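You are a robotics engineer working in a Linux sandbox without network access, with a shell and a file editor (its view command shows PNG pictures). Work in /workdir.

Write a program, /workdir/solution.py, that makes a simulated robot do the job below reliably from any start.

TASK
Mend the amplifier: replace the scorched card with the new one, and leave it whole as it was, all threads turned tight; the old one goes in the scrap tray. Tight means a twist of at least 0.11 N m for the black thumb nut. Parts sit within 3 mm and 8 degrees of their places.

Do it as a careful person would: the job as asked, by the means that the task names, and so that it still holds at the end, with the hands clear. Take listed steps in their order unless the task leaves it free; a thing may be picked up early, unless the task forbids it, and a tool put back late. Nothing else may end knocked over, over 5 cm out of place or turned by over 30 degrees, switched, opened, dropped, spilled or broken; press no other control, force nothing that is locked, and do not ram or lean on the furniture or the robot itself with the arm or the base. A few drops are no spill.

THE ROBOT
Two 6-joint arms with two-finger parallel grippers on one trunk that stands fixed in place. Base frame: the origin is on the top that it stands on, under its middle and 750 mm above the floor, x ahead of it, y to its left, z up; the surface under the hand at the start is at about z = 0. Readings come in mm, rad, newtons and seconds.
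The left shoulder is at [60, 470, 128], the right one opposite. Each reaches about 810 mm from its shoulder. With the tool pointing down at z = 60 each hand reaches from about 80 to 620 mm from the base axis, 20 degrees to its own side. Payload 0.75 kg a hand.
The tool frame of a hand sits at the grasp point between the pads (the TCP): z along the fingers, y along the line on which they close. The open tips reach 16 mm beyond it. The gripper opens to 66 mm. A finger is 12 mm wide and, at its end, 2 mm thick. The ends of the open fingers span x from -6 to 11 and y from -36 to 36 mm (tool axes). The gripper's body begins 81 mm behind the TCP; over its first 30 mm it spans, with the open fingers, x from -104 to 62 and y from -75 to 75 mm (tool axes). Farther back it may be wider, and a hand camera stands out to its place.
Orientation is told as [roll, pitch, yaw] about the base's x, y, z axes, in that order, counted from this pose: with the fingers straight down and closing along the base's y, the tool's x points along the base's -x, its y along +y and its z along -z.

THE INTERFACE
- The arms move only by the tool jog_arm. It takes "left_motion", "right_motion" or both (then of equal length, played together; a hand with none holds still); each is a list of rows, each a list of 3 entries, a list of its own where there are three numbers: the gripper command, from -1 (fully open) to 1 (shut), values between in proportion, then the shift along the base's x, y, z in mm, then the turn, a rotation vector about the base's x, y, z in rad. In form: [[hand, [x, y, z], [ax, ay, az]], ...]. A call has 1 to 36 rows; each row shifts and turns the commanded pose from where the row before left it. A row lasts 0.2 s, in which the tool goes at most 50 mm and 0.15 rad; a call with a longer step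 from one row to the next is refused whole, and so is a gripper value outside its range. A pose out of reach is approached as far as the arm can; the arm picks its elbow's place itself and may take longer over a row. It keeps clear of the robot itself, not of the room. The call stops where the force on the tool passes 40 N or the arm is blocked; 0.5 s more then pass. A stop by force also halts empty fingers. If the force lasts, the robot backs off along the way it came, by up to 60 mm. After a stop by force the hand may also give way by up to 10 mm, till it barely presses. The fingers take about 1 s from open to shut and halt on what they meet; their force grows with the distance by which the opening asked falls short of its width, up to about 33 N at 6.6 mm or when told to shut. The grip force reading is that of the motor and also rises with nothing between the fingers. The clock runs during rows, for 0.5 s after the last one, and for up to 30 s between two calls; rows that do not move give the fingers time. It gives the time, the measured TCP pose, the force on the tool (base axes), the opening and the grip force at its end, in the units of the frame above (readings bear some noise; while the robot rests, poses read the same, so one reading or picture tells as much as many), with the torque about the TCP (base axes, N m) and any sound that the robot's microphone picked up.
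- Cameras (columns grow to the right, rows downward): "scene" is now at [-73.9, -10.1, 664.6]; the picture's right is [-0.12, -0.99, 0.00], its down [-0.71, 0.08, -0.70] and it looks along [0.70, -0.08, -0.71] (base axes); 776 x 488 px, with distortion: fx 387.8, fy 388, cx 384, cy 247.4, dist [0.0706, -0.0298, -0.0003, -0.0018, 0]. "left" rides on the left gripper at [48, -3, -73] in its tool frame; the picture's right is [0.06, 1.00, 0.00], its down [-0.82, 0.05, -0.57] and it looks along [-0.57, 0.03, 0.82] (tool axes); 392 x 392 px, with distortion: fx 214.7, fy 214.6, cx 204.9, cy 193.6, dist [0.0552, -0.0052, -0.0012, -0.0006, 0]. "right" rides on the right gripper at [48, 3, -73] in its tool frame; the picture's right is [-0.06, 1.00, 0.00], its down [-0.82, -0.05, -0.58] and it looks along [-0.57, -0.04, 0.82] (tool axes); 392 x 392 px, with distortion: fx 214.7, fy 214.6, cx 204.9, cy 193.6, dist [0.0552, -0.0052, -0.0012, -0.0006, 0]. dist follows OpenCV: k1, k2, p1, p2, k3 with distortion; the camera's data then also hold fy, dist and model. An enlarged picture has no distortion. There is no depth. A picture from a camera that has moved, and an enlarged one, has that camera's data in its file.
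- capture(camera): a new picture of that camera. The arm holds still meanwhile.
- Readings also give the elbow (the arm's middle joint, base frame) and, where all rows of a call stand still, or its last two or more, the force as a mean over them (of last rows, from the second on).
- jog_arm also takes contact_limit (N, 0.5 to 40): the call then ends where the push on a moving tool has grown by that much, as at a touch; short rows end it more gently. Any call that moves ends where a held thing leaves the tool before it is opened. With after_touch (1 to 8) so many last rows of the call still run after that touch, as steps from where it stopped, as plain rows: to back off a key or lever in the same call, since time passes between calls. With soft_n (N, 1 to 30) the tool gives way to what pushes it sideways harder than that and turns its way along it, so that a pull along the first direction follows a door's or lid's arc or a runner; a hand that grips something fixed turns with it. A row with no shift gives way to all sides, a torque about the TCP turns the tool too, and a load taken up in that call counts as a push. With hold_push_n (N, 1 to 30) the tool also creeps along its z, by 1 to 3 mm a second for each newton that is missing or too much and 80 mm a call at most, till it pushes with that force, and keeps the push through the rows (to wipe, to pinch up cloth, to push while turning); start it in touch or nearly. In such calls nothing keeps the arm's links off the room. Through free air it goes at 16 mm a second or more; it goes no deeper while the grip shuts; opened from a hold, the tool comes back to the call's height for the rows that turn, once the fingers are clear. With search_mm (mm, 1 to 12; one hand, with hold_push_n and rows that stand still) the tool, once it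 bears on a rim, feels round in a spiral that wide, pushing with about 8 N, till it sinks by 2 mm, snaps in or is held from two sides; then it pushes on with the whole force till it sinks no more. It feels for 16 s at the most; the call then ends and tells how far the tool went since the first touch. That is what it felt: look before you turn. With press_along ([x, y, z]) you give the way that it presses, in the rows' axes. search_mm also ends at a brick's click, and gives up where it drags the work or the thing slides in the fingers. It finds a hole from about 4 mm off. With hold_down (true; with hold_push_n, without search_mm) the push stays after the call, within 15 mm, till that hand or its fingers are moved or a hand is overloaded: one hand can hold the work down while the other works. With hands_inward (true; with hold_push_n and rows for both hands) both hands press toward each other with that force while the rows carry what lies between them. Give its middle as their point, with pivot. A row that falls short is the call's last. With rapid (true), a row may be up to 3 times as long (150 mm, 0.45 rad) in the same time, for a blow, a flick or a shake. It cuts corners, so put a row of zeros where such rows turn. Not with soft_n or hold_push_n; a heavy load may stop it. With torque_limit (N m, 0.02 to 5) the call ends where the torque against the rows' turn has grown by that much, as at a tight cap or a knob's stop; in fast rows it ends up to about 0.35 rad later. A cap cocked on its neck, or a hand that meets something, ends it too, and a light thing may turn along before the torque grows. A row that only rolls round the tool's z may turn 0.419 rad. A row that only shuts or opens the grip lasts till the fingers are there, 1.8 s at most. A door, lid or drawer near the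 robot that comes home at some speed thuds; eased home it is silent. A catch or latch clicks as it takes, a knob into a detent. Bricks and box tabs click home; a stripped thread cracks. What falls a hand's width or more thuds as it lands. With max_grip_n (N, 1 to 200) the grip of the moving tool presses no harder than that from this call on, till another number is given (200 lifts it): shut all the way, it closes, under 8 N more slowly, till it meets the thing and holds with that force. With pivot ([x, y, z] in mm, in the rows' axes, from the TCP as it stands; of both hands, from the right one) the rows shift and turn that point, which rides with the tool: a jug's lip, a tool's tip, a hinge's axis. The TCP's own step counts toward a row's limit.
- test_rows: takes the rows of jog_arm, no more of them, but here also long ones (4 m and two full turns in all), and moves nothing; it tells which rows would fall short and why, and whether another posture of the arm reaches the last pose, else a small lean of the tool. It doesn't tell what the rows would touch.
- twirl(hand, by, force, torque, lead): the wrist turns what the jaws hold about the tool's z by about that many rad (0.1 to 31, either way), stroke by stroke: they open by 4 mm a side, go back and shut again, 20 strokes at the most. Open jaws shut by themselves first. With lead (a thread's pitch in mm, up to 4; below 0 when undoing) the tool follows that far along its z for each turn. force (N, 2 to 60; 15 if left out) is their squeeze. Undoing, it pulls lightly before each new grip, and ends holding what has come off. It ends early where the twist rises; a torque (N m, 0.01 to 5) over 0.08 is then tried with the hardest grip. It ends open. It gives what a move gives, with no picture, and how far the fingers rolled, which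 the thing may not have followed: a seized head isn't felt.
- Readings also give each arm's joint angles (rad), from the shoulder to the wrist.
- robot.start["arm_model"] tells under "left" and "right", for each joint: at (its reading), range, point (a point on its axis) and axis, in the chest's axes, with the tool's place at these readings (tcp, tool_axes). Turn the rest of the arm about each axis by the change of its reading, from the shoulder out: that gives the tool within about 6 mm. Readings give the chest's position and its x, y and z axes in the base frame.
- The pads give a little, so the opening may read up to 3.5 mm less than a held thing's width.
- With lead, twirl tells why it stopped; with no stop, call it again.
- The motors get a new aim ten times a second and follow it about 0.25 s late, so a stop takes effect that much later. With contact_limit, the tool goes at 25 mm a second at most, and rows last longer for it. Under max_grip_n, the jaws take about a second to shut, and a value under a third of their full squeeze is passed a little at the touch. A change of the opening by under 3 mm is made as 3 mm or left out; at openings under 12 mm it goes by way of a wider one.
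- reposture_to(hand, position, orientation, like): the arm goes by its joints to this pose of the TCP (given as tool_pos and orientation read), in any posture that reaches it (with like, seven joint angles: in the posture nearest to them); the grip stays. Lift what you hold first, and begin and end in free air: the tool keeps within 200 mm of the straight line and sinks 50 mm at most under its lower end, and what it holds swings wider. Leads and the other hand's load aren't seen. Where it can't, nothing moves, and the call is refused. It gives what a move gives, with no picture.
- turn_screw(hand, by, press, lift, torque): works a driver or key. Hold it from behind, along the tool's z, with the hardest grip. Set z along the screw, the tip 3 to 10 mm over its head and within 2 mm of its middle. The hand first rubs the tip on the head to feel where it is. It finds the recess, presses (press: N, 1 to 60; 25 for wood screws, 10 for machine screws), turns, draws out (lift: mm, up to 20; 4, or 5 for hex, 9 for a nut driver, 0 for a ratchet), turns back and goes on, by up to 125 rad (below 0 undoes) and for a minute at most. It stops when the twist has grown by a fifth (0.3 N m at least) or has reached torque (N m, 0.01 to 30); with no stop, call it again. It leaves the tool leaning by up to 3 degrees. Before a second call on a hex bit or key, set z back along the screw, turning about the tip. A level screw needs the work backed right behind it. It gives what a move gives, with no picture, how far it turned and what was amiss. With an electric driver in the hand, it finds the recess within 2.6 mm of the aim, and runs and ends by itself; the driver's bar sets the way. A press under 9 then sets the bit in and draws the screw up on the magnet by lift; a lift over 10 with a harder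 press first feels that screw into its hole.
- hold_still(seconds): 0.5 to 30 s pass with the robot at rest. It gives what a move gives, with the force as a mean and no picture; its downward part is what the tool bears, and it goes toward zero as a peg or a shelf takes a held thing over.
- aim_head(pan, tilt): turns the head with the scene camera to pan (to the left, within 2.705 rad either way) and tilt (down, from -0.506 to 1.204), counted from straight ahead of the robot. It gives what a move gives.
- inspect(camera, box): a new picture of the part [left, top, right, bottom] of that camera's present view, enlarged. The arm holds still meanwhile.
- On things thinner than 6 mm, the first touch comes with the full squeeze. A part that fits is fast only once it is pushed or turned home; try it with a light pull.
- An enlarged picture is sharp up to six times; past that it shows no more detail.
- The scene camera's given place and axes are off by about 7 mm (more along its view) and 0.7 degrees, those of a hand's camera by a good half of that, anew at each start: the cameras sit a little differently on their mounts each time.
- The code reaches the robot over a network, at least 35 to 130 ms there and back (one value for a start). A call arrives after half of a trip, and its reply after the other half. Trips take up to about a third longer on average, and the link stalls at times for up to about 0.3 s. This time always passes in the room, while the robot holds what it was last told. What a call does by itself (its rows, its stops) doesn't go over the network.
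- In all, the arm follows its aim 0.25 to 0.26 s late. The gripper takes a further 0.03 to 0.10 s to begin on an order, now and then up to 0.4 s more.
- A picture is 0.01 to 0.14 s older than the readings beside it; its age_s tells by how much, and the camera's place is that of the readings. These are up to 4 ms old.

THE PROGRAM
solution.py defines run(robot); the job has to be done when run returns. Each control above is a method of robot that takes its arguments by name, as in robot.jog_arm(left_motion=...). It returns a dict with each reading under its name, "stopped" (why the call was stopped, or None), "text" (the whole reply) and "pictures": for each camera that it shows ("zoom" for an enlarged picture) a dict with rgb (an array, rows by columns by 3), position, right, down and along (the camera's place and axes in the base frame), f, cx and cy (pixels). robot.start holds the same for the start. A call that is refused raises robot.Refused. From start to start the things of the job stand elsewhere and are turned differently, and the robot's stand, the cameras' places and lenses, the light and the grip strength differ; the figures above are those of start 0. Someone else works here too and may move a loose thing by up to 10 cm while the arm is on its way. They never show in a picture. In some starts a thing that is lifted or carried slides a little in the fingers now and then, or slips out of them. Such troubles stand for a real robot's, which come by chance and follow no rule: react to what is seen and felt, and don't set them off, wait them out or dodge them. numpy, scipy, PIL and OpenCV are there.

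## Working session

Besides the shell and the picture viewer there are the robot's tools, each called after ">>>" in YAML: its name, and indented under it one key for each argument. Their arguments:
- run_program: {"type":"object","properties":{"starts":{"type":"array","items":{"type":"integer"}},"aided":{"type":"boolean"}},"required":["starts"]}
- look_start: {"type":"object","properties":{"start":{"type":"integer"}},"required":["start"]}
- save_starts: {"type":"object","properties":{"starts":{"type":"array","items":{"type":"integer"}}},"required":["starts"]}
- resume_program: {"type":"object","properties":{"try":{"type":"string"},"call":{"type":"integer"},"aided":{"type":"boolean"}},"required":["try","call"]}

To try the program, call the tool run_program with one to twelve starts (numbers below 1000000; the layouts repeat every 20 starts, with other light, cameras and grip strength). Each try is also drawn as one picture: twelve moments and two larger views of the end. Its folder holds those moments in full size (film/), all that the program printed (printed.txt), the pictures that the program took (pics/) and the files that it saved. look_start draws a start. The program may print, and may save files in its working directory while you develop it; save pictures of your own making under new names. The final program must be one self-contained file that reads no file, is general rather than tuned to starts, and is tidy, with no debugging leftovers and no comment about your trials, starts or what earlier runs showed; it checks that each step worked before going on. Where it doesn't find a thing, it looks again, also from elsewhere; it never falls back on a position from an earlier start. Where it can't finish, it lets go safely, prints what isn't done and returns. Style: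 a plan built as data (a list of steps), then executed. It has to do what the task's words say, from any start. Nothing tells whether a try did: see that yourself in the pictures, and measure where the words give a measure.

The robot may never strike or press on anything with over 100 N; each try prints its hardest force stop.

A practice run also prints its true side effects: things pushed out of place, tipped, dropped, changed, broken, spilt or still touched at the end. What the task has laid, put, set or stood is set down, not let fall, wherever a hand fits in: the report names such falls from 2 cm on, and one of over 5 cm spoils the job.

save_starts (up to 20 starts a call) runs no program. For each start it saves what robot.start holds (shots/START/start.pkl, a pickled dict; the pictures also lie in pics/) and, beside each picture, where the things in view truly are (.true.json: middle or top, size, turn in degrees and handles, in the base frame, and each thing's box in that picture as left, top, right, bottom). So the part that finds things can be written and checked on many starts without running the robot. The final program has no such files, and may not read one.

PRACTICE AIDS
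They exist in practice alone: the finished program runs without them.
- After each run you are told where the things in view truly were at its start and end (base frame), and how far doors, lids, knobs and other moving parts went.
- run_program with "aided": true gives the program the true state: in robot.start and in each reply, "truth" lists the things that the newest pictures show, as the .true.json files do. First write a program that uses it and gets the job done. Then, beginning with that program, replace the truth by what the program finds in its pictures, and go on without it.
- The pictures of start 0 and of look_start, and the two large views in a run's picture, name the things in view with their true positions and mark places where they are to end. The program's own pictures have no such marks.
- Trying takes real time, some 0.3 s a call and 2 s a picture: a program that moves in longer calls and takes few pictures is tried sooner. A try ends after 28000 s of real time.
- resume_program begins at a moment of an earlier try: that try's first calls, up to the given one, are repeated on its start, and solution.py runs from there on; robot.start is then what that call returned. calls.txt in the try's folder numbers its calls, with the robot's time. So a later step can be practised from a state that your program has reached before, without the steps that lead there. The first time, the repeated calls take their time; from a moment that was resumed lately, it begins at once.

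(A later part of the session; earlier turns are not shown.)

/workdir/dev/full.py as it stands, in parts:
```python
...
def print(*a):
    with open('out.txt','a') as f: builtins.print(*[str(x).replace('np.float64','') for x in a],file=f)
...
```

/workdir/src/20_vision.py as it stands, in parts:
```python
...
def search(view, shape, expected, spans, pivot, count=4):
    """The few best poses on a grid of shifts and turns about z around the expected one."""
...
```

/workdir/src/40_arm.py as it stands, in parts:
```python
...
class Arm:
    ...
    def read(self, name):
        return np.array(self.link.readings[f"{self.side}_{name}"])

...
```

```bash
cd /workdir; cat dev/full.py; cat dev/env.py; cat dev/sec.sh; ls dev; cat src/50_parts*
```

```text
import pickle, builtins, base64, zlib, time, traceback
def print(*a):
    with open('out.txt','a') as f: builtins.print(*[str(x).replace('np.float64','') for x in a],file=f)
np.set_printoptions(precision=1,suppress=True,linewidth=200)
LOG=[]; OFFSET=0; STATES={}; STATE=globals().get('STATE'); T0=time.time(); JOB=[None]
def ncalls(): return OFFSET+len(LOG)
_call=Link.call
def _logged(self,control,**kw):
    try: r=_call(self,control,**kw)
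    except Exception as e:
        print(ncalls(),'REFUSED',control,e); raise
    LOG.append((ncalls()+1,control,kw,dict(r),{k:v for k,v in self.readings.items() if k not in('pictures','truth','text','arm_model')}))
    if r.get('stopped'): print(ncalls(),'STOPPED',r['stopped'][:70])
    if r.get('heard'): print(ncalls(),'SOUND',r['heard'])
    return r
Link.call=_logged
_view=Arm.view
def _view2(self,*a):
    v=_view(self,*a); LOG[-1][3].update(cam=v.pose.copy(),mount=self.mount.copy(),gap=self.gap,side=self.side); return v
Arm.view=_view2
_ov=Hands.overview
def _ov2(self,*a):
    v=_ov(self,*a); LOG[-1][3].update(eye=v.pose.copy()); return v
Hands.overview=_ov2
DEG=np.array([1,1,1,57.3,57.3,57.3])
_locate=locate
def locate(views,shape,expected,doubt,pivot=(0,0,0),count=3):
    f=_locate(views,shape,expected,doubt,pivot,count)
    import sys; who=sys._getframe(1); name=who.f_code.co_name
    if name=='sight': name=sys._getframe(2).f_code.co_name+':'+who.f_locals['part'].name
    LOG[-1][3].update(fit=f.pose,expected=expected,doubt=doubt,pivot=pivot,rows=shape.rows,boxes=shape.boxes,solids=views[0].solids,who=name)
    print(ncalls(),' ',name,round(f.matched),'%.2f'%f.share,difference(expected,f.pose,pivot)*DEG); return f
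_rec=recognise; _good=is_good; FITS=[]
def is_good(f,l): FITS.append('%d/%.2f'%(f.matched,f.share)); return _good(f,l)
def recognise(view,look,near,radius,count=3,up=2.5):
    FITS.clear(); r=_rec(view,look,near,radius,count,up)
    print(ncalls(),'  recognise',look.tone,' '.join(FITS[:5]),[(p[:3,3],round(np.degrees(yaw_of(p)))) for p in r[:1]],[round(np.degrees(np.arccos(min(p[2,2],1)))) for p in r[:1]],'near',near[0][:3,3],len(near)); return r
def truth(name,near=None):
    T=JOB[0].link.readings.get('truth',[]); key={'new':'new card','lyi':'new card','sco':'scorched','fal':'scorched','lid':'lid','bar':'bar','scr':'scrap tray'}.get(name[:3],'nut')
    T=[t for t in T if key in t['name'] and 'centre' in t]
    if near is not None: T=sorted(T,key=lambda t:norm(np.array(t['centre'])-near))[:1]
    return ' '.join('%s y%d t%d'%(np.array(t['centre']),t['yaw'],t['tilt']) for t in T)
def say(a,t=''):
    j=JOB[0]; h=[p for p in j.parts.values() if p.side==a.side and p.held is not None]
    print(ncalls(),t,a.side[0],a.pose[:3,3],'q6 %.2f'%a.joints[5],'gap',a.gap,'F',a.read('force'),*(['est',(a.pose@h[0].held)[:3,3],'true',truth(h[0].name,a.pose[:3,3])] if h else []))
def traced(cls,name,fn):
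    f=getattr(cls,name)
    def g(self,*a,**k):
        r=f(self,*a,**k); fn(self,r,*a,**k); return r
    setattr(cls,name,g)
traced(Arm,'push',lambda s,r,g,F:say(s,'  push %.0f amp %s'%(F[2],[(t['centre'],t['tilt']) for t in s.link.readings.get('truth',[]) if 'bench' in t['name']])))
traced(Arm,'rub',lambda s,r,*a:say(s,'  rub'))
traced(Arm,'settle',lambda s,r,*a,**k:say(s,'  settle %.1f'%r))
traced(Arm,'move',lambda s,r,g,pace=25,free=True:None if free else say(s,'  move to z %.1f'%g[2,3]))
traced(Hands,'close_on',lambda s,r,p,*a:say(s.arms[p.side],'  grip'))
_plain=is_plain
def is_plain(view,pose,hx,hy):
    r=_plain(view,pose,hx,hy)
    if not r: print(ncalls(),'  not plain',pose[:3,3])
    return r
FIELDS=('fallen','side','seated','place','held','rise')
def dump_state(job,tag):
    arms={s:({k:v for k,v in vars(a).items() if k not in('link','chain','lens')},vars(a.chain)) for s,a in job.arms.items()}
    def lens(v): return None if v is None else dict(focal=v.focal,centre=v.centre,dist=v.dist,pose=v.pose,shape=v.rgb.shape)
    STATES[tag]=pickle.dumps(dict(calls=ncalls(),step=tag,arms=arms,lens={s:lens(a.lens) for s,a in job.arms.items()},head=lens(job.head),amp=job.amp,
        parts={n:dict({k:getattr(p,k) for k in FIELDS},grip=p.grip and tuple(p.grip)) for n,p in job.parts.items()},readings={k:v for k,v in job.link.readings.items() if k not in('pictures','text','arm_model')}))
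    pickle.dump(STATES,open('states.pkl','wb'))
def load_state(robot):
    global OFFSET
    s=pickle.loads(zlib.decompress(base64.b64decode(STATE))); OFFSET=s['calls']
    def lens(d):
        v=object.__new__(View); vars(v).update(d); v.rgb=np.zeros(d['shape']); return v
    job=object.__new__(Job); job.link=object.__new__(Link); job.link.robot=robot; job.link.heard=''; job.link.readings=s['readings']; job.amp=s['amp']; job.head=lens(s['head']); job.arms=job.link.arms={}; job.parts=make_parts()
    for side,(av,cv) in s['arms'].items():
        a=object.__new__(Arm); vars(a).update(av); a.link=job.link; a.chain=object.__new__(Chain); vars(a.chain).update(cv); a.lens=lens(s['lens'][side]); job.arms[side]=a
    for n,d in s['parts'].items():
        p=job.parts[n]; vars(p).update(d); p.grip=Grip(*d['grip']) if d.get('grip') else p.grips[0]
    for a in job.arms.values(): a.busy=False
    return job,s['step']
def run(robot):
    job,first=load_state(robot) if STATE else (Job(robot),0); JOB[0]=job; troubles=(Trouble,robot.Refused)
    try:
        for k,step in enumerate(globals().get('DEVPLAN',PLAN)):
            if k<first: continue
            if k>=globals().get('LAST',99): break
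            if k: dump_state(job,k)
            print('== %d %s | call %d t %.0f real %.0f'%(k,step.words,ncalls(),job.link.readings['time_s'],time.time()-T0))
            if not perform(job,step,troubles):
                print('GAVE UP'); builtins.print('GAVE UP at',step.words); job.give_up(); return
        print('== END call %d t %.0f real %.0f'%(ncalls(),job.link.readings['time_s'],time.time()-T0))
    except Exception:
        print(traceback.format_exc()); raise
    finally:
        pickle.dump((robot.start,LOG),open('log.pkl','wb'))

_send=Arm.send
def _send2(self,rows,**o):
    r=_send(self,rows,**o)
    if o: print(ncalls(),'  roll',len(rows),o,'q6 %.2f'%self.joints[5],'M',self.read('moment')[2],'stop' if r else '',truth('nut',self.pose[:3,3]))
    return r
Arm.send=_send2
import glob as _g
for _f in sorted(_g.glob('/workdir/src/*.py'))+['/workdir/dev/dbg.py']:
    exec(compile(open(_f).read(),_f,'exec'))
# usage: sec.sh run start from to   -> out.txt from step "from" up to step "to"
awk -v a=$3 -v b=$4 '/^== [0-9]/{s=$2} s>=a && s<b' runs/$1_start$2/out.txt | grep -v "move to z 2[01][0-9]\.\|move to z 15[0-9]\." | sed 's/  */ /g; s/\[ /[/g; s/ \]/]/g' | cut -c1-${W:-175}
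an.py
arm0.py
base.py
dbg.py
dev.py
drift.py
e1.py
e10.py
e11.py
e12.py
e13.py
e2.py
e3.py
e4.py
e5.py
e6.py
e7.py
e8.py
e9.py
ed.py
env.py
fit0.py
full.py
kin.py
margin.py
mk.py
mont.py
proto.py
r1.py
sec.sh
slide.py
thr.py
thr2.py
x1.py
x2.py
x3.py
x4.py
x5.py


# --------------------------------------------------------------------- parts

NUTS = ("front left nut", "rear left nut", "front right nut", "rear right nut")


class Grip(NamedTuple):
    pose: np.ndarray              # of the tool, in the part's frame
    width: float                  # the fingers' gap on the part
    opening: float = 36           # the gap with which they go round it
    makeshift: bool = False       # it only serves to fetch the part from an awkward place


@dataclass(eq=False)
class Part:
    """A thing of the job: how it is seen, held and seated, and where it is now."""
    name: str
    look: Look
    grips: list                   # the one for its seat comes first
    turns: tuple = (0,)           # turns about its z that make no difference to it
    seat: np.ndarray = None       # its pose in the amplifier's frame
    lead: float = 0               # how far above its seat it first touches
    spots: tuple = ()             # places to put it aside at, from the amplifier, for a left hand
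    room: tuple = ()              # half the size of the free patch that it needs there
    lying: str = None             # the name under which it goes when it lies flat
    side: str = None              # the hand that deals with it
    seated: bool = False
    fallen: bool = False          # it may lie anyhow
    rise: float = 0               # how far above its seat it stands on its thread
    place: np.ndarray = None      # where its hand last knew it to stand loose, as read
    grip: Grip = None             # how its hand has taken it
    held: np.ndarray = None       # its pose in the tool's frame

    @property
    def period(self):
        """The least turn about its z that makes no difference to it."""
        return self.turns[1] if self.turns[1:] else 2 * np.pi

    @property
    def stand(self):
        """Its pose in the amplifier's frame while it is seated."""
        return shifted(self.seat, Z * self.rise)

    def stances(self, pose):
        """The poses in which to seek it at a place: after a fall, also raised or tilted."""
        level = [flat(*pose[:2, 3], z) for z in (4, 18, 68)]
        tilted = [flat(*pose[:2, 3], 4 + self.look.size * tilt, way) @ spin(X * tilt)
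                  for tilt in (0.3, 0.6) for way in np.arange(4) * np.pi / 2]
        return [pose, *level, *tilted] if self.fallen else [pose]

    def missed(self, words):
        """The trouble of not seeing it; from now on, a poorer likeness will do."""
        self.look = self.look._replace(share=max(self.look.share - 0.04, 0.36))
        return Trouble(f"the {self.name} {words}")


def pinch(height, yaw=0.0, pitch=0.0, depth=0.0, ahead=2.5):
    """A tool pose that has a point of its pads, at a depth beyond the TCP, over the origin."""
    return pointing_down((0, 0, height), yaw, pitch) @ frame((-ahead, 0, -depth))


def card_grips(yaws, width, opening, makeshift):
    """Grips on the fins of a lying card, upright and leant."""
    return [Grip(pinch(16 + 2.5 * abs(pitch), yaw, pitch, 12), width, opening,
                 makeshift or pitch != 0)
            for pitch in (0, 0.3, -0.3, 0.6, -0.6) for yaw in yaws]


def make_parts():
    half_turn, quarter_turns = (0, np.pi), (0, np.pi / 2, -np.pi / 2)
    upright = dict(grips=[Grip(pinch(40, -np.pi / 2, 0.3), 17, 44)], seat=frame((0, -28, 12)),
                   lead=8, side="right")
    nut_grips = [Grip(pinch(19, ahead=1), 20.7),
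                 *[Grip(pinch(9.5, 0, pitch, 10), 20.7, 36, True) for pitch in (0.5, -0.5)]]
    nut_spots = [(-116, y, 5) for y in (220, 280, 340, 160, 100, 40)]
    across = card_grips((np.pi / 2, -np.pi / 2), 24, 46, True)
    front = card_grips(half_turn, 30.7, 39, False) + across
    lying_grips = (card_grips(half_turn, 30.7, 52, False) + across
                   + [grip._replace(pose=FLIP @ grip.pose) for grip in front])
    parts = [
        Part(name, Look(NUT, "dark", (0, 0, 10), 11, 8, 0, 14, 0.004), nut_grips, quarter_turns,
             frame((*stud, 66)), 8, nut_spots, (13, 24), seated=True)
        for name, stud in zip(NUTS, STUDS)]
    parts += [
        Part("lid", Look(LID, "blue", (0, 0, 3), 80, 50, np.pi / 2, 60), [Grip(pinch(25), 13.5)],
             half_turn, frame((0, 0, 63)), 11,
             [(-240, 170, 0), (-240, 110, 0), (-70, 230, 5), (-70, 310, 5)], (70, 100),
             seated=True),
        Part("bar", Look(BAR, "yellow", (0, 0, 8), 14, 30, np.pi / 2, 40, 0.01),
             [Grip(pinch(19, -np.pi / 2, 0.3), 11.7)], half_turn, frame((0, -28, 51)), 9,
             [(x, y, 5) for y in (190, 310) for x in (-60, -110)], (22, 58), side="right",
             seated=True),
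        Part("scorched card", Look(CARD_BODY, "dark", (0, 0, 20), 20, 20, np.pi, 40), **upright,
             lying="fallen card", seated=True),
        Part("fallen card", Look(FALLEN_CARD, "dark", (5, 0, 15), 16, 14, np.pi / 2, 90, 0.06,
                                 (HALF_TURN,)), across, side="right"),
        Part("new card", Look(CARD_TOP, "green", (0, 0, 38), 20, 10, np.pi, 40, 0.04), **upright,
             lying="lying card"),
        Part("lying card", Look(LYING_CARD, "striped", (0, 0, 17), 11, 13, np.pi / 2, 60, 0.06,
                                (HALF_TURN, FLIP, FLIP @ HALF_TURN), 0.45), lying_grips,
             spots=[(x, y, 5) for y in (200, 290) for x in (-45, 0)], room=(45, 45), side="left"),
        Part("transformer", None, [Grip(pinch(0, np.pi / 2, 0.6, 16, -2.6), 0)],
             seat=frame((0, 51, 43.7)), side="left"),
        Part("scrap tray", Look(SCRAP_TRAY, "red", (0, 0, 12), 50, 45, 0.6, 45), upright["grips"],
             half_turn, side="right")]
    return {part.name: part for part in parts}
```

```bash
cd /workdir; sed -n 88,175p runs/030_start105/calls.txt; ls runs/030_start105/pics | grep png | tr '\n' ' '
```

```text
88 247.8 s inspect
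89 251.7 s jog_arm
90 251.8 s capture
91 253.3 s jog_arm
92 253.4 s capture
93 256.5 s jog_arm
94 257.9 s jog_arm
95 259.1 s jog_arm
96 263.9 s jog_arm
97 271.6 s jog_arm
98 279.4 s jog_arm
99 287.0 s jog_arm
100 294.6 s jog_arm
101 302.1 s jog_arm
102 310.5 s jog_arm
103 311.7 s jog_arm
104 312.9 s jog_arm
105 313.9 s jog_arm
106 314.8 s jog_arm
107 323.0 s jog_arm
108 324.0 s jog_arm
109 325.6 s jog_arm
110 326.6 s jog_arm
111 327.4 s reposture_to
112 328.8 s jog_arm
113 330.4 s jog_arm
114 331.8 s jog_arm
115 336.4 s jog_arm
116 337.2 s reposture_to
117 337.3 s inspect
118 341.6 s jog_arm
119 341.7 s capture
120 343.2 s jog_arm
121 343.2 s capture
122 346.4 s jog_arm
123 347.8 s jog_arm
124 349.3 s jog_arm
125 350.3 s jog_arm
126 352.7 s jog_arm
127 353.6 s jog_arm
128 355.2 s jog_arm
129 356.2 s jog_arm
130 357.4 s jog_arm
131 358.2 s reposture_to
132 359.6 s jog_arm
133 361.2 s jog_arm
134 362.6 s jog_arm
135 367.0 s jog_arm
136 367.8 s reposture_to
137 367.9 s inspect
138 372.2 s jog_arm
139 372.2 s capture
140 373.8 s jog_arm
141 373.8 s capture
142 376.9 s jog_arm
143 378.3 s jog_arm
144 379.3 s jog_arm
145 380.3 s jog_arm
146 381.7 s jog_arm
147 382.7 s jog_arm
148 383.7 s jog_arm
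149 384.7 s jog_arm
150 386.3 s jog_arm
151 387.3 s jog_arm
152 388.2 s reposture_to
153 389.6 s jog_arm
154 391.1 s jog_arm
155 392.5 s jog_arm
156 396.7 s jog_arm
157 397.5 s reposture_to
158 397.6 s inspect
159 401.9 s jog_arm
160 402.0 s capture
161 403.5 s jog_arm
162 403.6 s capture
163 406.7 s jog_arm
164 408.1 s jog_arm
165 409.1 s jog_arm
166 410.5 s jog_arm
167 411.5 s jog_arm
168 413.1 s jog_arm
169 414.0 s jog_arm
170 414.9 s reposture_to
171 416.5 s jog_arm
172 418.1 s jog_arm
173 419.5 s jog_arm
174 423.7 s jog_arm
175 424.5 s reposture_to
000_left.png 000_right.png 000_scene.png 005_scene.png 006_zoom.png 009_zoom.png 012_left.png 017_zoom.png 019_right.png 024_left.png 027_left.png 047_scene.png 053_zoom.png 056_left.png 058_left.png 079_scene.png 085_zoom.png 089_right.png 091_right.png 110_scene.png 115_zoom.png 118_right.png 120_right.png 149_zoom.png 152_right.png 154_right.png 171_zoom.png 173_right.png 175_right.png 193_zoom.png 196_right.png 198_right.png 213_zoom.png 215_zoom.png 217_zoom.png 218_zoom.png 219_zoom.png 220_zoom.png 221_zoom.png 222_zoom.png 223_zoom.png 224_zoom.png 226_right.png 228_right.png 230_right.png 233_right.png 235_right.png 237_right.png 239_right.png 241_right.png 251_zoom.png 254_zoom.png 256_zoom.png 257_zoom.png 258_zoom.png 259_zoom.png 260_zoom.png 261_zoom.png 262_zoom.png 263_zoom.png 265_right.png 267_right.png 269_right.png 271_right.png 273_right.png 275_right.png 277_right.png 280_right.png 290_zoom.png 292_zoom.png 294_zoom.png 295_zoom.png 296_zoom.png 297_zoom.png 298_zoom.png 299_zoom.png 300_zoom.png 301_zoom.png 304_right.png 306_right.png 308_right.png 310_right.png 312_right.png 314_right.png 316_right.png 318_right.png 328_zoom.png 331_zoom.png 333_zoom.png 335_zoom.png 337_zoom.png 338_zoom.png 339_zoom.png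 340_zoom.png 341_zoom.png 342_zoom.png 343_zoom.png 345_right.png 347_right.png 350_right.png 352_right.png 354_right.png 356_right.png 358_right.png 360_right.png 370_zoom.png 372_zoom.png 375_zoom.png 377_zoom.png 379_zoom.png 381_zoom.png 382_zoom.png 383_zoom.png 384_zoom.png 385_zoom.png 386_zoom.png 387_zoom.png 389_right.png 391_right.png 393_right.png 395_right.png 397_right.png 399_right.png 402_right.png 404_right.png 414_zoom.png 416_zoom.png 418_zoom.png 420_zoom.png 423_zoom.png 433_zoom.png 435_zoom.png 437_zoom.png 439_zoom.png 441_zoom.png 443_zoom.png 454_zoom.png 456_zoom.png 458_zoom.png 468_zoom.png 
```

```bash
cd /workdir; cp solution.py tmp/solution_030.py; cat > solution.py <<'E'
def run(robot):
    s=robot.start
    print({k:v for k,v in s.items() if k.startswith('right_') or k in('time_s','stopped','heard')})
    for t in s.get('truth',[]):
        if 'nut' in t['name'] or 'lid' in t['name']: print(t)
    r=robot.capture(camera='right')
    for t in r.get('truth',[]):
        if 'nut' in t['name'] or 'lid' in t['name']: print(t)
    robot.inspect(camera='right',box=[130,105,280,255])
E
```

```text
(no output)
```

>>> resume_program:
  try: "030_start105"
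  call: 102
  aided: true

```text
start 105: the program ran to its end; ended at 311 s after 2 calls; force stops 0; side effects: ps nut3 is still touched; picture: runs/031_start105/film.png
truly, at the start (base frame, mm): amplifier lid middle [340.0, 20.0, 76.0], turned -90.0 degrees; new card middle [315.0, 237.0, 14.0], turned -171.0 degrees; black thumb nut middle [289.0, 101.0, 73.0], turned -90.0 degrees; black thumb nut middle [391.0, 101.0, 73.0], turned -90.0 degrees; black thumb nut middle [289.0, -61.0, 73.0], turned -90.0 degrees; black thumb nut middle [391.0, -61.0, 73.0], turned -90.0 degrees; scrap top [390.0, -250.0, 9.0], turned -90.0 degrees; bench amplifier middle [335.0, 20.0, 40.0], turned -90.0 degrees; repair tray middle [330.0, 20.0, 7.0], turned -90.0 degrees; scrap tray middle [390.0, -250.0, 16.0], turned -90.0 degrees; amplifier leaflet middle [597.0, -117.0, 133.0], turned -86.0 degrees; team t-shirt middle [602.0, 262.0, 44.0], its own corners (two of the hem, then the upper outer ends) [[509.0, 255.0, 3.0], [612.0, 281.0, 2.0], [521.0, 138.0, 12.0], [534.0, 322.0, 1.0]], the middle of its top edge [711.0, 231.0, 4.0], 12% lying open
truly, at the end (base frame, mm): amplifier lid middle [340.0, 20.0, 76.0], turned -90.0 degrees; new card middle [315.0, 237.0, 14.0], turned -171.0 degrees; black thumb nut middle [224.0, 239.0, 12.0], turned -30.0 degrees; black thumb nut middle [224.0, 298.0, 12.0], turned -31.0 degrees; black thumb nut middle [226.0, -199.0, 12.0], turned -150.0 degrees; black thumb nut middle [391.0, -61.0, 79.0], turned 89.0 degrees; scrap top [390.0, -250.0, 9.0], turned -90.0 degrees; bench amplifier middle [334.0, 20.0, 40.0], turned -90.0 degrees; repair tray middle [330.0, 20.0, 7.0], turned -90.0 degrees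; amplifier leaflet middle [597.0, -117.0, 133.0], turned -86.0 degrees; scrap tray middle [390.0, -250.0, 16.0], turned -90.0 degrees; team t-shirt middle [602.0, 262.0, 44.0], its own corners (two of the hem, then the upper outer ends) [[509.0, 255.0, 3.0], [612.0, 281.0, 2.0], [521.0, 138.0, 12.0], [534.0, 322.0, 1.0]], the middle of its top edge [711.0, 231.0, 4.0], 12% lying open
{'stopped': None, 'time_s': 310.5, 'right_tool_pos': [392.7, -64.6, 92.8], 'right_orientation': [0.014, -0.007, -2.475], 'right_force': [2.1, 2.0, 1.9], 'right_moment': [-0.05, 0.07, -0.13], 'right_finger_gap': 20.4, 'right_grip_force': 32.9, 'right_joint angles': [0.888, 0.649, 0.0, 1.049, -0.012, 1.452, -2.92], 'right_elbow': [204.0, -291.8, 331.0]}
{'name': 'amplifier lid', 'centre': [340.0, 20.0, 76.0], 'size': [190.0, 130.0, 25.0], 'yaw': -90.0, 'tilt': 0, 'foot_top_z': [63.0, 88.0]}
{'name': 'black thumb nut', 'centre': [224.0, 239.0, 12.0], 'size': [22.0, 22.0, 14.0], 'yaw': -30.0, 'tilt': 0, 'foot_top_z': [5.0, 19.0]}
{'name': 'black thumb nut', 'centre': [224.0, 298.0, 12.0], 'size': [22.0, 22.0, 14.0], 'yaw': -31.0, 'tilt': 0, 'foot_top_z': [5.0, 19.0]}
{'name': 'black thumb nut', 'centre': [226.0, -199.0, 12.0], 'size': [22.0, 22.0, 14.0], 'yaw': -150.0, 'tilt': 0, 'foot_top_z': [5.0, 19.0]}
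{'name': 'black thumb nut', 'centre': [391.0, -61.0, 79.0], 'size': [22.0, 22.0, 14.0], 'yaw': 88.0, 'tilt': 1, 'foot_top_z': [72.0, 86.0]}
{'name': 'amplifier lid', 'centre': [340.0, 20.0, 76.0], 'size': [190.0, 130.0, 25.0], 'yaw': -90.0, 'tilt': 0, 'foot_top_z': [63.0, 88.0]}
{'name': 'black thumb nut', 'centre': [224.0, 239.0, 12.0], 'size': [22.0, 22.0, 14.0], 'yaw': -30.0, 'tilt': 0, 'foot_top_z': [5.0, 19.0]}
{'name': 'black thumb nut', 'centre': [224.0, 298.0, 12.0], 'size': [22.0, 22.0, 14.0], 'yaw': -31.0, 'tilt': 0, 'foot_top_z': [5.0, 19.0]}
{'name': 'black thumb nut', 'centre': [226.0, -199.0, 12.0], 'size': [22.0, 22.0, 14.0], 'yaw': -150.0, 'tilt': 0, 'foot_top_z': [5.0, 19.0]}
{'name': 'black thumb nut', 'centre': [391.0, -61.0, 79.0], 'size': [22.0, 22.0, 14.0], 'yaw': 89.0, 'tilt': 1, 'foot_top_z': [72.0, 86.0]}
```

>>> resume_program:
  try: "030_start105"
  call: 103
  aided: true

```text
start 105: the program ran to its end; ended at 312 s after 2 calls; force stops 0; side effects: ps nut3 is still touched; picture: runs/032_start105/film.png
truly, at the start (base frame, mm): amplifier lid middle [340.0, 20.0, 76.0], turned -90.0 degrees; new card middle [315.0, 237.0, 14.0], turned -171.0 degrees; black thumb nut middle [289.0, 101.0, 73.0], turned -90.0 degrees; black thumb nut middle [391.0, 101.0, 73.0], turned -90.0 degrees; black thumb nut middle [289.0, -61.0, 73.0], turned -90.0 degrees; black thumb nut middle [391.0, -61.0, 73.0], turned -90.0 degrees; scrap top [390.0, -250.0, 9.0], turned -90.0 degrees; bench amplifier middle [335.0, 20.0, 40.0], turned -90.0 degrees; repair tray middle [330.0, 20.0, 7.0], turned -90.0 degrees; scrap tray middle [390.0, -250.0, 16.0], turned -90.0 degrees; amplifier leaflet middle [597.0, -117.0, 133.0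], turned -86.0 degrees; team t-shirt middle [602.0, 262.0, 44.0], its own corners (two of the hem, then the upper outer ends) [[509.0, 255.0, 3.0], [612.0, 281.0, 2.0], [521.0, 138.0, 12.0], [534.0, 322.0, 1.0]], the middle of its top edge [711.0, 231.0, 4.0], 12% lying open
truly, at the end (base frame, mm): amplifier lid middle [340.0, 20.0, 76.0], turned -90.0 degrees; new card middle [315.0, 237.0, 14.0], turned -171.0 degrees; black thumb nut middle [224.0, 239.0, 12.0], turned -30.0 degrees; black thumb nut middle [224.0, 298.0, 12.0], turned -31.0 degrees; black thumb nut middle [226.0, -199.0, 12.0], turned -150.0 degrees; black thumb nut middle [391.0, -62.0, 81.0], turned 88.0 degrees; scrap top [390.0, -250.0, 9.0], turned -90.0 degrees; bench amplifier middle [334.0, 20.0, 40.0], turned -90.0 degrees; repair tray middle [330.0, 20.0, 7.0], turned -90.0 degrees; amplifier leaflet middle [597.0, -117.0, 133.0], turned -86.0 degrees; scrap tray middle [390.0, -250.0, 16.0], turned -90.0 degrees; team t-shirt middle [602.0, 262.0, 44.0], its own corners (two of the hem, then the upper outer ends) [[509.0, 255.0, 3.0], [612.0, 281.0, 2.0], [521.0, 138.0, 12.0], [534.0, 322.0, 1.0]], the middle of its top edge [711.0, 231.0, 4.0], 12% lying open
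{'stopped': None, 'time_s': 311.7, 'right_tool_pos': [392.8, -65.1, 94.9], 'right_orientation': [0.017, -0.009, -2.473], 'right_force': [-4.0, -6.0, -3.5], 'right_moment': [0.14, -0.07, 0.09], 'right_finger_gap': 20.4, 'right_grip_force': 32.9, 'right_joint angles': [0.888, 0.649, 0.0, 1.042, -0.014, 1.463, -2.922], 'right_elbow': [204.0, -291.8, 331.0]}
{'name': 'amplifier lid', 'centre': [340.0, 20.0, 76.0], 'size': [190.0, 130.0, 25.0], 'yaw': -90.0, 'tilt': 0, 'foot_top_z': [63.0, 88.0]}
{'name': 'black thumb nut', 'centre': [224.0, 239.0, 12.0], 'size': [22.0, 22.0, 14.0], 'yaw': -30.0, 'tilt': 0, 'foot_top_z': [5.0, 19.0]}
{'name': 'black thumb nut', 'centre': [224.0, 298.0, 12.0], 'size': [22.0, 22.0, 14.0], 'yaw': -31.0, 'tilt': 0, 'foot_top_z': [5.0, 19.0]}
{'name': 'black thumb nut', 'centre': [226.0, -199.0, 12.0], 'size': [22.0, 22.0, 14.0], 'yaw': -150.0, 'tilt': 0, 'foot_top_z': [5.0, 19.0]}
{'name': 'black thumb nut', 'centre': [391.0, -62.0, 81.0], 'size': [22.0, 22.0, 14.0], 'yaw': 88.0, 'tilt': 1, 'foot_top_z': [74.0, 88.0]}
{'name': 'amplifier lid', 'centre': [340.0, 20.0, 76.0], 'size': [190.0, 130.0, 25.0], 'yaw': -90.0, 'tilt': 0, 'foot_top_z': [63.0, 88.0]}
{'name': 'black thumb nut', 'centre': [224.0, 239.0, 12.0], 'size': [22.0, 22.0, 14.0], 'yaw': -30.0, 'tilt': 0, 'foot_top_z': [5.0, 19.0]}
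{'name': 'black thumb nut', 'centre': [224.0, 298.0, 12.0], 'size': [22.0, 22.0, 14.0], 'yaw': -31.0, 'tilt': 0, 'foot_top_z': [5.0, 19.0]}
{'name': 'black thumb nut', 'centre': [226.0, -199.0, 12.0], 'size': [22.0, 22.0, 14.0], 'yaw': -150.0, 'tilt': 0, 'foot_top_z': [5.0, 19.0]}
{'name': 'black thumb nut', 'centre': [391.0, -62.0, 81.0], 'size': [22.0, 22.0, 14.0], 'yaw': 88.0, 'tilt': 1, 'foot_top_z': [74.0, 88.0]}
```

>>> resume_program:
  try: "030_start105"
  call: 104
  aided: true

```text
start 105: the program ran to its end; ended at 313 s after 2 calls; force stops 0; side effects: ps nut3 is still touched; picture: runs/033_start105/film.png
truly, at the start (base frame, mm): amplifier lid middle [340.0, 20.0, 76.0], turned -90.0 degrees; new card middle [315.0, 237.0, 14.0], turned -171.0 degrees; black thumb nut middle [289.0, 101.0, 73.0], turned -90.0 degrees; black thumb nut middle [391.0, 101.0, 73.0], turned -90.0 degrees; black thumb nut middle [289.0, -61.0, 73.0], turned -90.0 degrees; black thumb nut middle [391.0, -61.0, 73.0], turned -90.0 degrees; scrap top [390.0, -250.0, 9.0], turned -90.0 degrees; bench amplifier middle [335.0, 20.0, 40.0], turned -90.0 degrees; repair tray middle [330.0, 20.0, 7.0], turned -90.0 degrees; scrap tray middle [390.0, -250.0, 16.0], turned -90.0 degrees; amplifier leaflet middle [597.0, -117.0, 133.0], turned -86.0 degrees; team t-shirt middle [602.0, 262.0, 44.0], its own corners (two of the hem, then the upper outer ends) [[509.0, 255.0, 3.0], [612.0, 281.0, 2.0], [521.0, 138.0, 12.0], [534.0, 322.0, 1.0]], the middle of its top edge [711.0, 231.0, 4.0], 12% lying open
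truly, at the end (base frame, mm): amplifier lid middle [340.0, 20.0, 76.0], turned -90.0 degrees; new card middle [315.0, 237.0, 14.0], turned -171.0 degrees; black thumb nut middle [224.0, 239.0, 12.0], turned -30.0 degrees; black thumb nut middle [224.0, 298.0, 12.0], turned -31.0 degrees; black thumb nut middle [226.0, -199.0, 12.0], turned -150.0 degrees; black thumb nut middle [391.0, -62.0, 82.0], turned 88.0 degrees; scrap top [390.0, -250.0, 9.0], turned -90.0 degrees; bench amplifier middle [334.0, 20.0, 40.0], turned -90.0 degrees; repair tray middle [330.0, 20.0, 7.0], turned -90.0 degrees; amplifier leaflet middle [597.0, -117.0, 133.0], turned -86.0 degrees; scrap tray middle [390.0, -250.0, 16.0], turned -90.0 degrees; team t-shirt middle [602.0, 262.0, 44.0], its own corners (two of the hem, then the upper outer ends) [[509.0, 255.0, 3.0], [612.0, 281.0, 2.0], [521.0, 138.0, 12.0], [534.0, 322.0, 1.0]], the middle of its top edge [711.0, 231.0, 4.0], 12% lying open
{'stopped': None, 'time_s': 312.9, 'right_tool_pos': [392.4, -65.5, 95.3], 'right_orientation': [0.017, -0.012, -2.473], 'right_force': [-2.9, -4.7, -3.8], 'right_moment': [0.14, -0.07, 0.11], 'right_finger_gap': 20.4, 'right_grip_force': 32.9, 'right_joint angles': [0.888, 0.649, 0.0, 1.04, -0.014, 1.466, -2.922], 'right_elbow': [204.0, -291.8, 331.0]}
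{'name': 'amplifier lid', 'centre': [340.0, 20.0, 76.0], 'size': [190.0, 130.0, 25.0], 'yaw': -90.0, 'tilt': 0, 'foot_top_z': [63.0, 88.0]}
{'name': 'black thumb nut', 'centre': [224.0, 239.0, 12.0], 'size': [22.0, 22.0, 14.0], 'yaw': -30.0, 'tilt': 0, 'foot_top_z': [5.0, 19.0]}
{'name': 'black thumb nut', 'centre': [224.0, 298.0, 12.0], 'size': [22.0, 22.0, 14.0], 'yaw': -31.0, 'tilt': 0, 'foot_top_z': [5.0, 19.0]}
{'name': 'black thumb nut', 'centre': [226.0, -199.0, 12.0], 'size': [22.0, 22.0, 14.0], 'yaw': -150.0, 'tilt': 0, 'foot_top_z': [5.0, 19.0]}
{'name': 'black thumb nut', 'centre': [391.0, -62.0, 82.0], 'size': [22.0, 22.0, 14.0], 'yaw': 88.0, 'tilt': 0, 'foot_top_z': [74.0, 89.0]}
{'name': 'amplifier lid', 'centre': [340.0, 20.0, 76.0], 'size': [190.0, 130.0, 25.0], 'yaw': -90.0, 'tilt': 0, 'foot_top_z': [63.0, 88.0]}
{'name': 'black thumb nut', 'centre': [224.0, 239.0, 12.0], 'size': [22.0, 22.0, 14.0], 'yaw': -30.0, 'tilt': 0, 'foot_top_z': [5.0, 19.0]}
{'name': 'black thumb nut', 'centre': [224.0, 298.0, 12.0], 'size': [22.0, 22.0, 14.0], 'yaw': -31.0, 'tilt': 0, 'foot_top_z': [5.0, 19.0]}
{'name': 'black thumb nut', 'centre': [226.0, -199.0, 12.0], 'size': [22.0, 22.0, 14.0], 'yaw': -150.0, 'tilt': 0, 'foot_top_z': [5.0, 19.0]}
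{'name': 'black thumb nut', 'centre': [391.0, -62.0, 82.0], 'size': [22.0, 22.0, 14.0], 'yaw': 88.0, 'tilt': 0, 'foot_top_z': [74.0, 89.0]}
```

>>> resume_program:
  try: "030_start105"
  call: 106
  aided: true

```text
start 105: the program ran to its end; ended at 315 s after 2 calls; force stops 0; side effects: ps nut3 is still touched; picture: runs/034_start105/film.png
truly, at the start (base frame, mm): amplifier lid middle [340.0, 20.0, 76.0], turned -90.0 degrees; new card middle [315.0, 237.0, 14.0], turned -171.0 degrees; black thumb nut middle [289.0, 101.0, 73.0], turned -90.0 degrees; black thumb nut middle [391.0, 101.0, 73.0], turned -90.0 degrees; black thumb nut middle [289.0, -61.0, 73.0], turned -90.0 degrees; black thumb nut middle [391.0, -61.0, 73.0], turned -90.0 degrees; scrap top [390.0, -250.0, 9.0], turned -90.0 degrees; bench amplifier middle [335.0, 20.0, 40.0], turned -90.0 degrees; repair tray middle [330.0, 20.0, 7.0], turned -90.0 degrees; scrap tray middle [390.0, -250.0, 16.0], turned -90.0 degrees; amplifier leaflet middle [597.0, -117.0, 133.0], turned -86.0 degrees; team t-shirt middle [602.0, 262.0, 44.0], its own corners (two of the hem, then the upper outer ends) [[509.0, 255.0, 3.0], [612.0, 281.0, 2.0], [521.0, 138.0, 12.0], [534.0, 322.0, 1.0]], the middle of its top edge [711.0, 231.0, 4.0], 12% lying open
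truly, at the end (base frame, mm): amplifier lid middle [340.0, 20.0, 76.0], turned -90.0 degrees; new card middle [315.0, 237.0, 14.0], turned -171.0 degrees; black thumb nut middle [224.0, 239.0, 12.0], turned -30.0 degrees; black thumb nut middle [224.0, 298.0, 12.0], turned -31.0 degrees; black thumb nut middle [226.0, -199.0, 12.0], turned -150.0 degrees; black thumb nut middle [392.0, -60.0, 81.0], turned 88.0 degrees; scrap top [390.0, -250.0, 9.0], turned -90.0 degrees; bench amplifier middle [334.0, 20.0, 40.0], turned -90.0 degrees; repair tray middle [330.0, 20.0, 7.0], turned -90.0 degrees; amplifier leaflet middle [597.0, -117.0, 133.0], turned -86.0 degrees; scrap tray middle [390.0, -250.0, 16.0], turned -90.0 degrees; team t-shirt middle [602.0, 262.0, 44.0], its own corners (two of the hem, then the upper outer ends) [[509.0, 255.0, 3.0], [612.0, 281.0, 2.0], [521.0, 138.0, 12.0], [534.0, 322.0, 1.0]], the middle of its top edge [711.0, 231.0, 4.0], 12% lying open
{'stopped': None, 'time_s': 314.8, 'right_tool_pos': [393.5, -64.0, 95.1], 'right_orientation': [0.014, -0.004, -2.473], 'right_force': [-1.6, -2.3, -1.0], 'right_moment': [0.04, -0.19, -0.03], 'right_finger_gap': 20.4, 'right_grip_force': 32.9, 'right_joint angles': [0.888, 0.649, 0.0, 1.042, -0.014, 1.456, -2.922], 'right_elbow': [204.0, -291.8, 331.0]}
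{'name': 'amplifier lid', 'centre': [340.0, 20.0, 76.0], 'size': [190.0, 130.0, 25.0], 'yaw': -90.0, 'tilt': 0, 'foot_top_z': [63.0, 88.0]}
{'name': 'black thumb nut', 'centre': [224.0, 239.0, 12.0], 'size': [22.0, 22.0, 14.0], 'yaw': -30.0, 'tilt': 0, 'foot_top_z': [5.0, 19.0]}
{'name': 'black thumb nut', 'centre': [224.0, 298.0, 12.0], 'size': [22.0, 22.0, 14.0], 'yaw': -31.0, 'tilt': 0, 'foot_top_z': [5.0, 19.0]}
{'name': 'black thumb nut', 'centre': [226.0, -199.0, 12.0], 'size': [22.0, 22.0, 14.0], 'yaw': -150.0, 'tilt': 0, 'foot_top_z': [5.0, 19.0]}
{'name': 'black thumb nut', 'centre': [392.0, -60.0, 81.0], 'size': [22.0, 22.0, 14.0], 'yaw': 88.0, 'tilt': 1, 'foot_top_z': [74.0, 89.0]}
{'name': 'amplifier lid', 'centre': [340.0, 20.0, 76.0], 'size': [190.0, 130.0, 25.0], 'yaw': -90.0, 'tilt': 0, 'foot_top_z': [63.0, 88.0]}
{'name': 'black thumb nut', 'centre': [224.0, 239.0, 12.0], 'size': [22.0, 22.0, 14.0], 'yaw': -30.0, 'tilt': 0, 'foot_top_z': [5.0, 19.0]}
{'name': 'black thumb nut', 'centre': [224.0, 298.0, 12.0], 'size': [22.0, 22.0, 14.0], 'yaw': -31.0, 'tilt': 0, 'foot_top_z': [5.0, 19.0]}
{'name': 'black thumb nut', 'centre': [226.0, -199.0, 12.0], 'size': [22.0, 22.0, 14.0], 'yaw': -150.0, 'tilt': 0, 'foot_top_z': [5.0, 19.0]}
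{'name': 'black thumb nut', 'centre': [392.0, -60.0, 81.0], 'size': [22.0, 22.0, 14.0], 'yaw': 88.0, 'tilt': 1, 'foot_top_z': [74.0, 89.0]}
```

>>> resume_program:
  try: "030_start105"
  call: 107
  aided: true

```text
start 105: the program ran to its end; ended at 323 s after 2 calls; force stops 0; side effects: none; picture: runs/035_start105/film.png
truly, at the start (base frame, mm): amplifier lid middle [340.0, 20.0, 76.0], turned -90.0 degrees; new card middle [315.0, 237.0, 14.0], turned -171.0 degrees; black thumb nut middle [289.0, 101.0, 73.0], turned -90.0 degrees; black thumb nut middle [391.0, 101.0, 73.0], turned -90.0 degrees; black thumb nut middle [289.0, -61.0, 73.0], turned -90.0 degrees; black thumb nut middle [391.0, -61.0, 73.0], turned -90.0 degrees; scrap top [390.0, -250.0, 9.0], turned -90.0 degrees; bench amplifier middle [335.0, 20.0, 40.0], turned -90.0 degrees; repair tray middle [330.0, 20.0, 7.0], turned -90.0 degrees; scrap tray middle [390.0, -250.0, 16.0], turned -90.0 degrees; amplifier leaflet middle [597.0, -117.0, 133.0], turned -86.0 degrees; team t-shirt middle [602.0, 262.0, 44.0], its own corners (two of the hem, then the upper outer ends) [[509.0, 255.0, 3.0], [612.0, 281.0, 2.0], [521.0, 138.0, 12.0], [534.0, 322.0, 1.0]], the middle of its top edge [711.0, 231.0, 4.0], 12% lying open
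truly, at the end (base frame, mm): amplifier lid middle [340.0, 20.0, 76.0], turned -90.0 degrees; new card middle [315.0, 237.0, 14.0], turned -171.0 degrees; black thumb nut middle [224.0, 239.0, 12.0], turned -30.0 degrees; black thumb nut middle [224.0, 298.0, 12.0], turned -31.0 degrees; black thumb nut middle [226.0, -199.0, 12.0], turned -150.0 degrees; black thumb nut middle [449.0, -34.0, 16.0], turned 176.0 degrees; scrap top [390.0, -250.0, 9.0], turned -90.0 degrees; bench amplifier middle [334.0, 20.0, 40.0], turned -90.0 degrees; repair tray middle [330.0, 20.0, 7.0], turned -90.0 degrees; amplifier leaflet middle [597.0, -117.0, 133.0], turned -86.0 degrees; scrap tray middle [390.0, -250.0, 16.0], turned -90.0 degrees; team t-shirt middle [602.0, 262.0, 44.0], its own corners (two of the hem, then the upper outer ends) [[509.0, 255.0, 3.0], [612.0, 281.0, 2.0], [521.0, 138.0, 12.0], [534.0, 322.0, 1.0]], the middle of its top edge [711.0, 231.0, 4.0], 12% lying open
{'stopped': None, 'time_s': 323.0, 'right_tool_pos': [394.2, -64.2, 95.9], 'right_orientation': [0.017, 0.0, -2.482], 'right_force': [3.7, 4.3, 0.9], 'right_moment': [-0.09, 0.03, -0.12], 'right_finger_gap': 0.0, 'right_grip_force': 23.6, 'right_joint angles': [0.888, 0.649, 0.0, 1.04, -0.017, 1.456, -2.911], 'right_elbow': [204.0, -292.8, 331.0]}
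{'name': 'amplifier lid', 'centre': [340.0, 20.0, 76.0], 'size': [190.0, 130.0, 25.0], 'yaw': -90.0, 'tilt': 0, 'foot_top_z': [63.0, 88.0]}
{'name': 'black thumb nut', 'centre': [224.0, 239.0, 12.0], 'size': [22.0, 22.0, 14.0], 'yaw': -30.0, 'tilt': 0, 'foot_top_z': [5.0, 19.0]}
{'name': 'black thumb nut', 'centre': [224.0, 298.0, 12.0], 'size': [22.0, 22.0, 14.0], 'yaw': -31.0, 'tilt': 0, 'foot_top_z': [5.0, 19.0]}
{'name': 'black thumb nut', 'centre': [226.0, -199.0, 12.0], 'size': [22.0, 22.0, 14.0], 'yaw': -150.0, 'tilt': 0, 'foot_top_z': [5.0, 19.0]}
{'name': 'black thumb nut', 'centre': [449.0, -34.0, 16.0], 'size': [22.0, 22.0, 14.0], 'yaw': 176.0, 'tilt': 90, 'foot_top_z': [3.0, 29.0]}
{'name': 'amplifier lid', 'centre': [340.0, 20.0, 76.0], 'size': [190.0, 130.0, 25.0], 'yaw': -90.0, 'tilt': 0, 'foot_top_z': [63.0, 88.0]}
{'name': 'black thumb nut', 'centre': [224.0, 239.0, 12.0], 'size': [22.0, 22.0, 14.0], 'yaw': -30.0, 'tilt': 0, 'foot_top_z': [5.0, 19.0]}
{'name': 'black thumb nut', 'centre': [224.0, 298.0, 12.0], 'size': [22.0, 22.0, 14.0], 'yaw': -31.0, 'tilt': 0, 'foot_top_z': [5.0, 19.0]}
{'name': 'black thumb nut', 'centre': [226.0, -199.0, 12.0], 'size': [22.0, 22.0, 14.0], 'yaw': -150.0, 'tilt': 0, 'foot_top_z': [5.0, 19.0]}
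{'name': 'black thumb nut', 'centre': [449.0, -34.0, 16.0], 'size': [22.0, 22.0, 14.0], 'yaw': 176.0, 'tilt': 90, 'foot_top_z': [3.0, 29.0]}
```

```bash
cd /workdir; cp tmp/solution_030.py solution.py; cat > dev/lift.py <<'E'
import glob,re,numpy as np
rows=[]
for f in sorted(glob.glob('/workdir/runs/0[12]*/out.txt')):
    L=open(f).read().split('\n'); step=None; cur=[]
    for l in L+['== 99']:
        if l.startswith('== '):
            if step and 'undo' in step and cur: rows.append((f.split('/')[3],step[3:32],cur))
            step=l; cur=[]
        else:
            m=re.search(r'move to z ([\d.]+) ([lr]) \[(.*?)\].*F \[(.*?)\](.*)',l)
            if m:
                cur.append((float(m[1]),float(m[3].split()[2]),float(m[4].split()[2]),m[5].split('true')[-1].strip()))
n=0;first=[];
for r,s,c in rows:
    z0=c[0][0]-5
    first.append((c[0][1]-z0,c[0][2]))
    if c[0][1]-z0<=2.9 or len(c)>3:
        print(r,s,' | '.join('%+.0f: %.1f F%.0f %s'%(g-z0,z-z0,F,t[-22:]) for g,z,F,t in c[:6]))
first=np.array(first); print(len(first)); print(np.percentile(first,[0,1,5,25,50,75,95,100],axis=0).round(1))
E
python3 dev/lift.py | cut -c1-230 | tail -80
```

```text
019_start0 1 undo the front left nut | c +5: 2.9 F-5 289. 101.  81.] y70 t2 | +13: 10.6 F-6 289. 102.  89.] y70 t2
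019_start15 3 undo the rear left nut | ca +5: 1.9 F-6 390. 102.  80.] y92 t0 | +7: 5.0 F-6 390. 102.  83.] y92 t0 | +15: 12.8 F-6 390. 102.  91.] y92 t0
019_start15 5 undo the front right nut |  +5: 3.4 F-6  | +3: 3.5 F3  | -95: -96.4 F-6  | -56: -55.3 F-4  | +10: 8.6 F-6  | +9: 8.8 F-0 
019_start5 5 undo the front right nut |  +5: 2.8 F-5 288. -63.  81.] y70 t1 | +13: 9.5 F-4 287. -66.  87.] y70 t1
019_start9 1 undo the front left nut | c +5: 1.9 F-6 289.  53.  80.] y68 t1 | +7: 3.6 F-5 289.  53.  82.] y68 t1 | +14: 11.3 F-5 289.  54.  89.] y68 t1
023_start0 1 undo the front left nut | c +5: 2.3 F-5 288. 101.  81.] y72 t1 | +7: 4.2 F-5 288. 101.  82.] y71 t1 | +14: 11.2 F-6 288. 101.  90.] y72 t1
023_start9 1 undo the front left nut | c +5: 2.7 F-4 288.  53.  81.] y66 t2 | +13: 9.5 F-5 286.  56.  88.] y66 t1
024_start10 1 undo the front left nut | c +5: 2.6 F-6 288. 102.  81.] y71 t2 | +13: 9.2 F-6 287. 103.  87.] y71 t2
024_start2 7 undo the rear right nut | c +5: 5.6 F-6  | +6: 5.8 F0  | -142: -142.9 F-5  | -62: -64.5 F-4  | +5: 4.6 F-5  | +5: 5.2 F1 
024_start4 7 undo the rear right nut | c +5: 2.7 F-2 387. -63.  81.] y84 t1 | +13: 11.7 F-6 387. -64.  89.] y84 t0
024_start9 3 undo the rear left nut | ca +5: 2.5 F-1 387.  55.  81.] y80 t1 | +7: 7.9 F-3 387.  55.  86.] y80 t1 | +18: 14.8 F-5 387.  55.  93.] y80 t1
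024_start9 5 undo the front right nut |  +5: 2.1 F-6 5. -110.   80.] y89 t0 | +7: 3.7 F-5 6. -110.   82.] y89 t1 | +14: 10.3 F-6 4. -112.   88.] y89 t0
025_start21 3 undo the rear left nut | ca +5: 2.3 F-5 391. 152.  80.] y89 t1 | +7: 2.7 F-3 391. 152.  81.] y89 t1 | +13: 9.5 F-6 389. 153.  87.] y89 t1
025_start21 5 undo the front right nut |  +5: 2.6 F-4 288. -14.  81.] y68 t1 | +13: 10.2 F-3 287. -14.  88.] y68 t2
025_start25 3 undo the rear left nut | ca +5: 2.6 F-5 390. 101.  80.] y84 t0 | +13: 11.9 F-5 390. 101.  90.] y84 t0
025_start25 5 undo the front right nut |  +5: 1.7 F-6 289. -62.  80.] y78 t1 | +7: 3.6 F-6 288. -64.  82.] y78 t1 | +14: 9.5 F-5 286. -66.  87.] y78 t0
025_start25 7 undo the rear right nut | c +5: 1.9 F-4 390. -63.  80.] y87 t1 | +7: 4.4 F-4 389. -64.  82.] y87 t1 | +14: 11.2 F-5 388. -64.  89.] y87 t1
025_start32 7 undo the rear right nut | c +5: 2.5 F-4 391. -61.  81.] y69 t0 | +7: 6.2 F-4 391. -61.  84.] y69 t0 | +16: 16.5 F-5 391. -61.  94.] y69 t0
025_start36 7 undo the rear right nut | c +5: 1.3 F-4 390. -62.  79.] y63 t1 | +7: 7.0 F-6 391. -62.  85.] y63 t1 | +17: 16.6 F-5 391. -61.  94.] y63 t1
025_start38 7 undo the rear right nut | c +5: 2.7 F-4 390. -61.  80.] y84 t0 | +13: 15.0 F-6 389. -62.  93.] y84 t0
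025_start39 7 undo the rear right nut | c +5: 0.1 F-2 391. -62.  78.] y88 t1 | +7: 6.7 F-6 390. -62.  85.] y88 t1 | +17: 16.2 F-6 390. -62.  94.] y88 t1
027_start41 7 undo the rear right nut | c +5: 2.1 F-4 389. -13.  80.] y71 t0 | +7: 5.7 F-4 390. -13.  83.] y71 t0 | +16: 13.0 F-0 389. -13.  91.] y71 t0
027_start43 1 undo the front left nut | c +5: 2.0 F-6 288. 102.  80.] y87 t1 | +7: 6.0 F-6 289. 101.  84.] y87 t1 | +16: 15.5 F-6 289. 101.  93.] y86 t1
027_start45 7 undo the rear right nut | c +5: 1.7 F-3 390. -62.  80.] y88 t0 | +7: 4.0 F-6 390. -62.  82.] y88 t0 | +14: 11.8 F-6 390. -62.  90.] y88 t0
027_start46 5 undo the front right nut |  +5: 2.7 F-5 288. -65.  81.] y72 t1 | +13: 9.2 F-5 287. -66.  87.] y72 t1
027_start52 7 undo the rear right nut | c +5: 2.0 F-1 390. -62.  80.] y82 t1 | +7: 7.7 F-4 390. -61.  86.] y82 t1 | +18: 19.9 F-4 391. -60.  98.] y82 t1
029_start47 7 undo the rear right nut | c +5: 0.2 F-2 390. -62.  78.] y91 t1 | +7: 8.6 F-5 390. -62.  86.] y90 t1 | +19: 18.3 F-6 389. -63.  96.] y90 t2
029_start52 7 undo the rear right nut | c +5: 0.7 F-2 390. -61.  80.] y89 t0 | +7: 4.9 F-5 390. -61.  84.] y89 t1 | +15: 12.2 F-6 390. -61.  91.] y89 t1
029_start59 1 undo the front left nut | c +5: 2.5 F-5 289. 101.  80.] y83 t1 | +7: 3.8 F-5 289. 101.  82.] y83 t1 | +14: 10.2 F-5 289. 102.  88.] y83 t1
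029_start59 7 undo the rear right nut | c +5: 2.7 F-3 388. -63.  81.] y86 t1 | +13: 13.2 F-6 388. -63.  91.] y86 t1
214
[[ 0.1 -6.7]
 [ 0.8 -6.5]
 [ 2.1 -6.3]
 [ 3.6 -5.6]
 [ 4.8 -5.1]
 [ 6.1 -4.2]
 [ 7.8 -1.5]
 [ 9.3 -0.4]]
```

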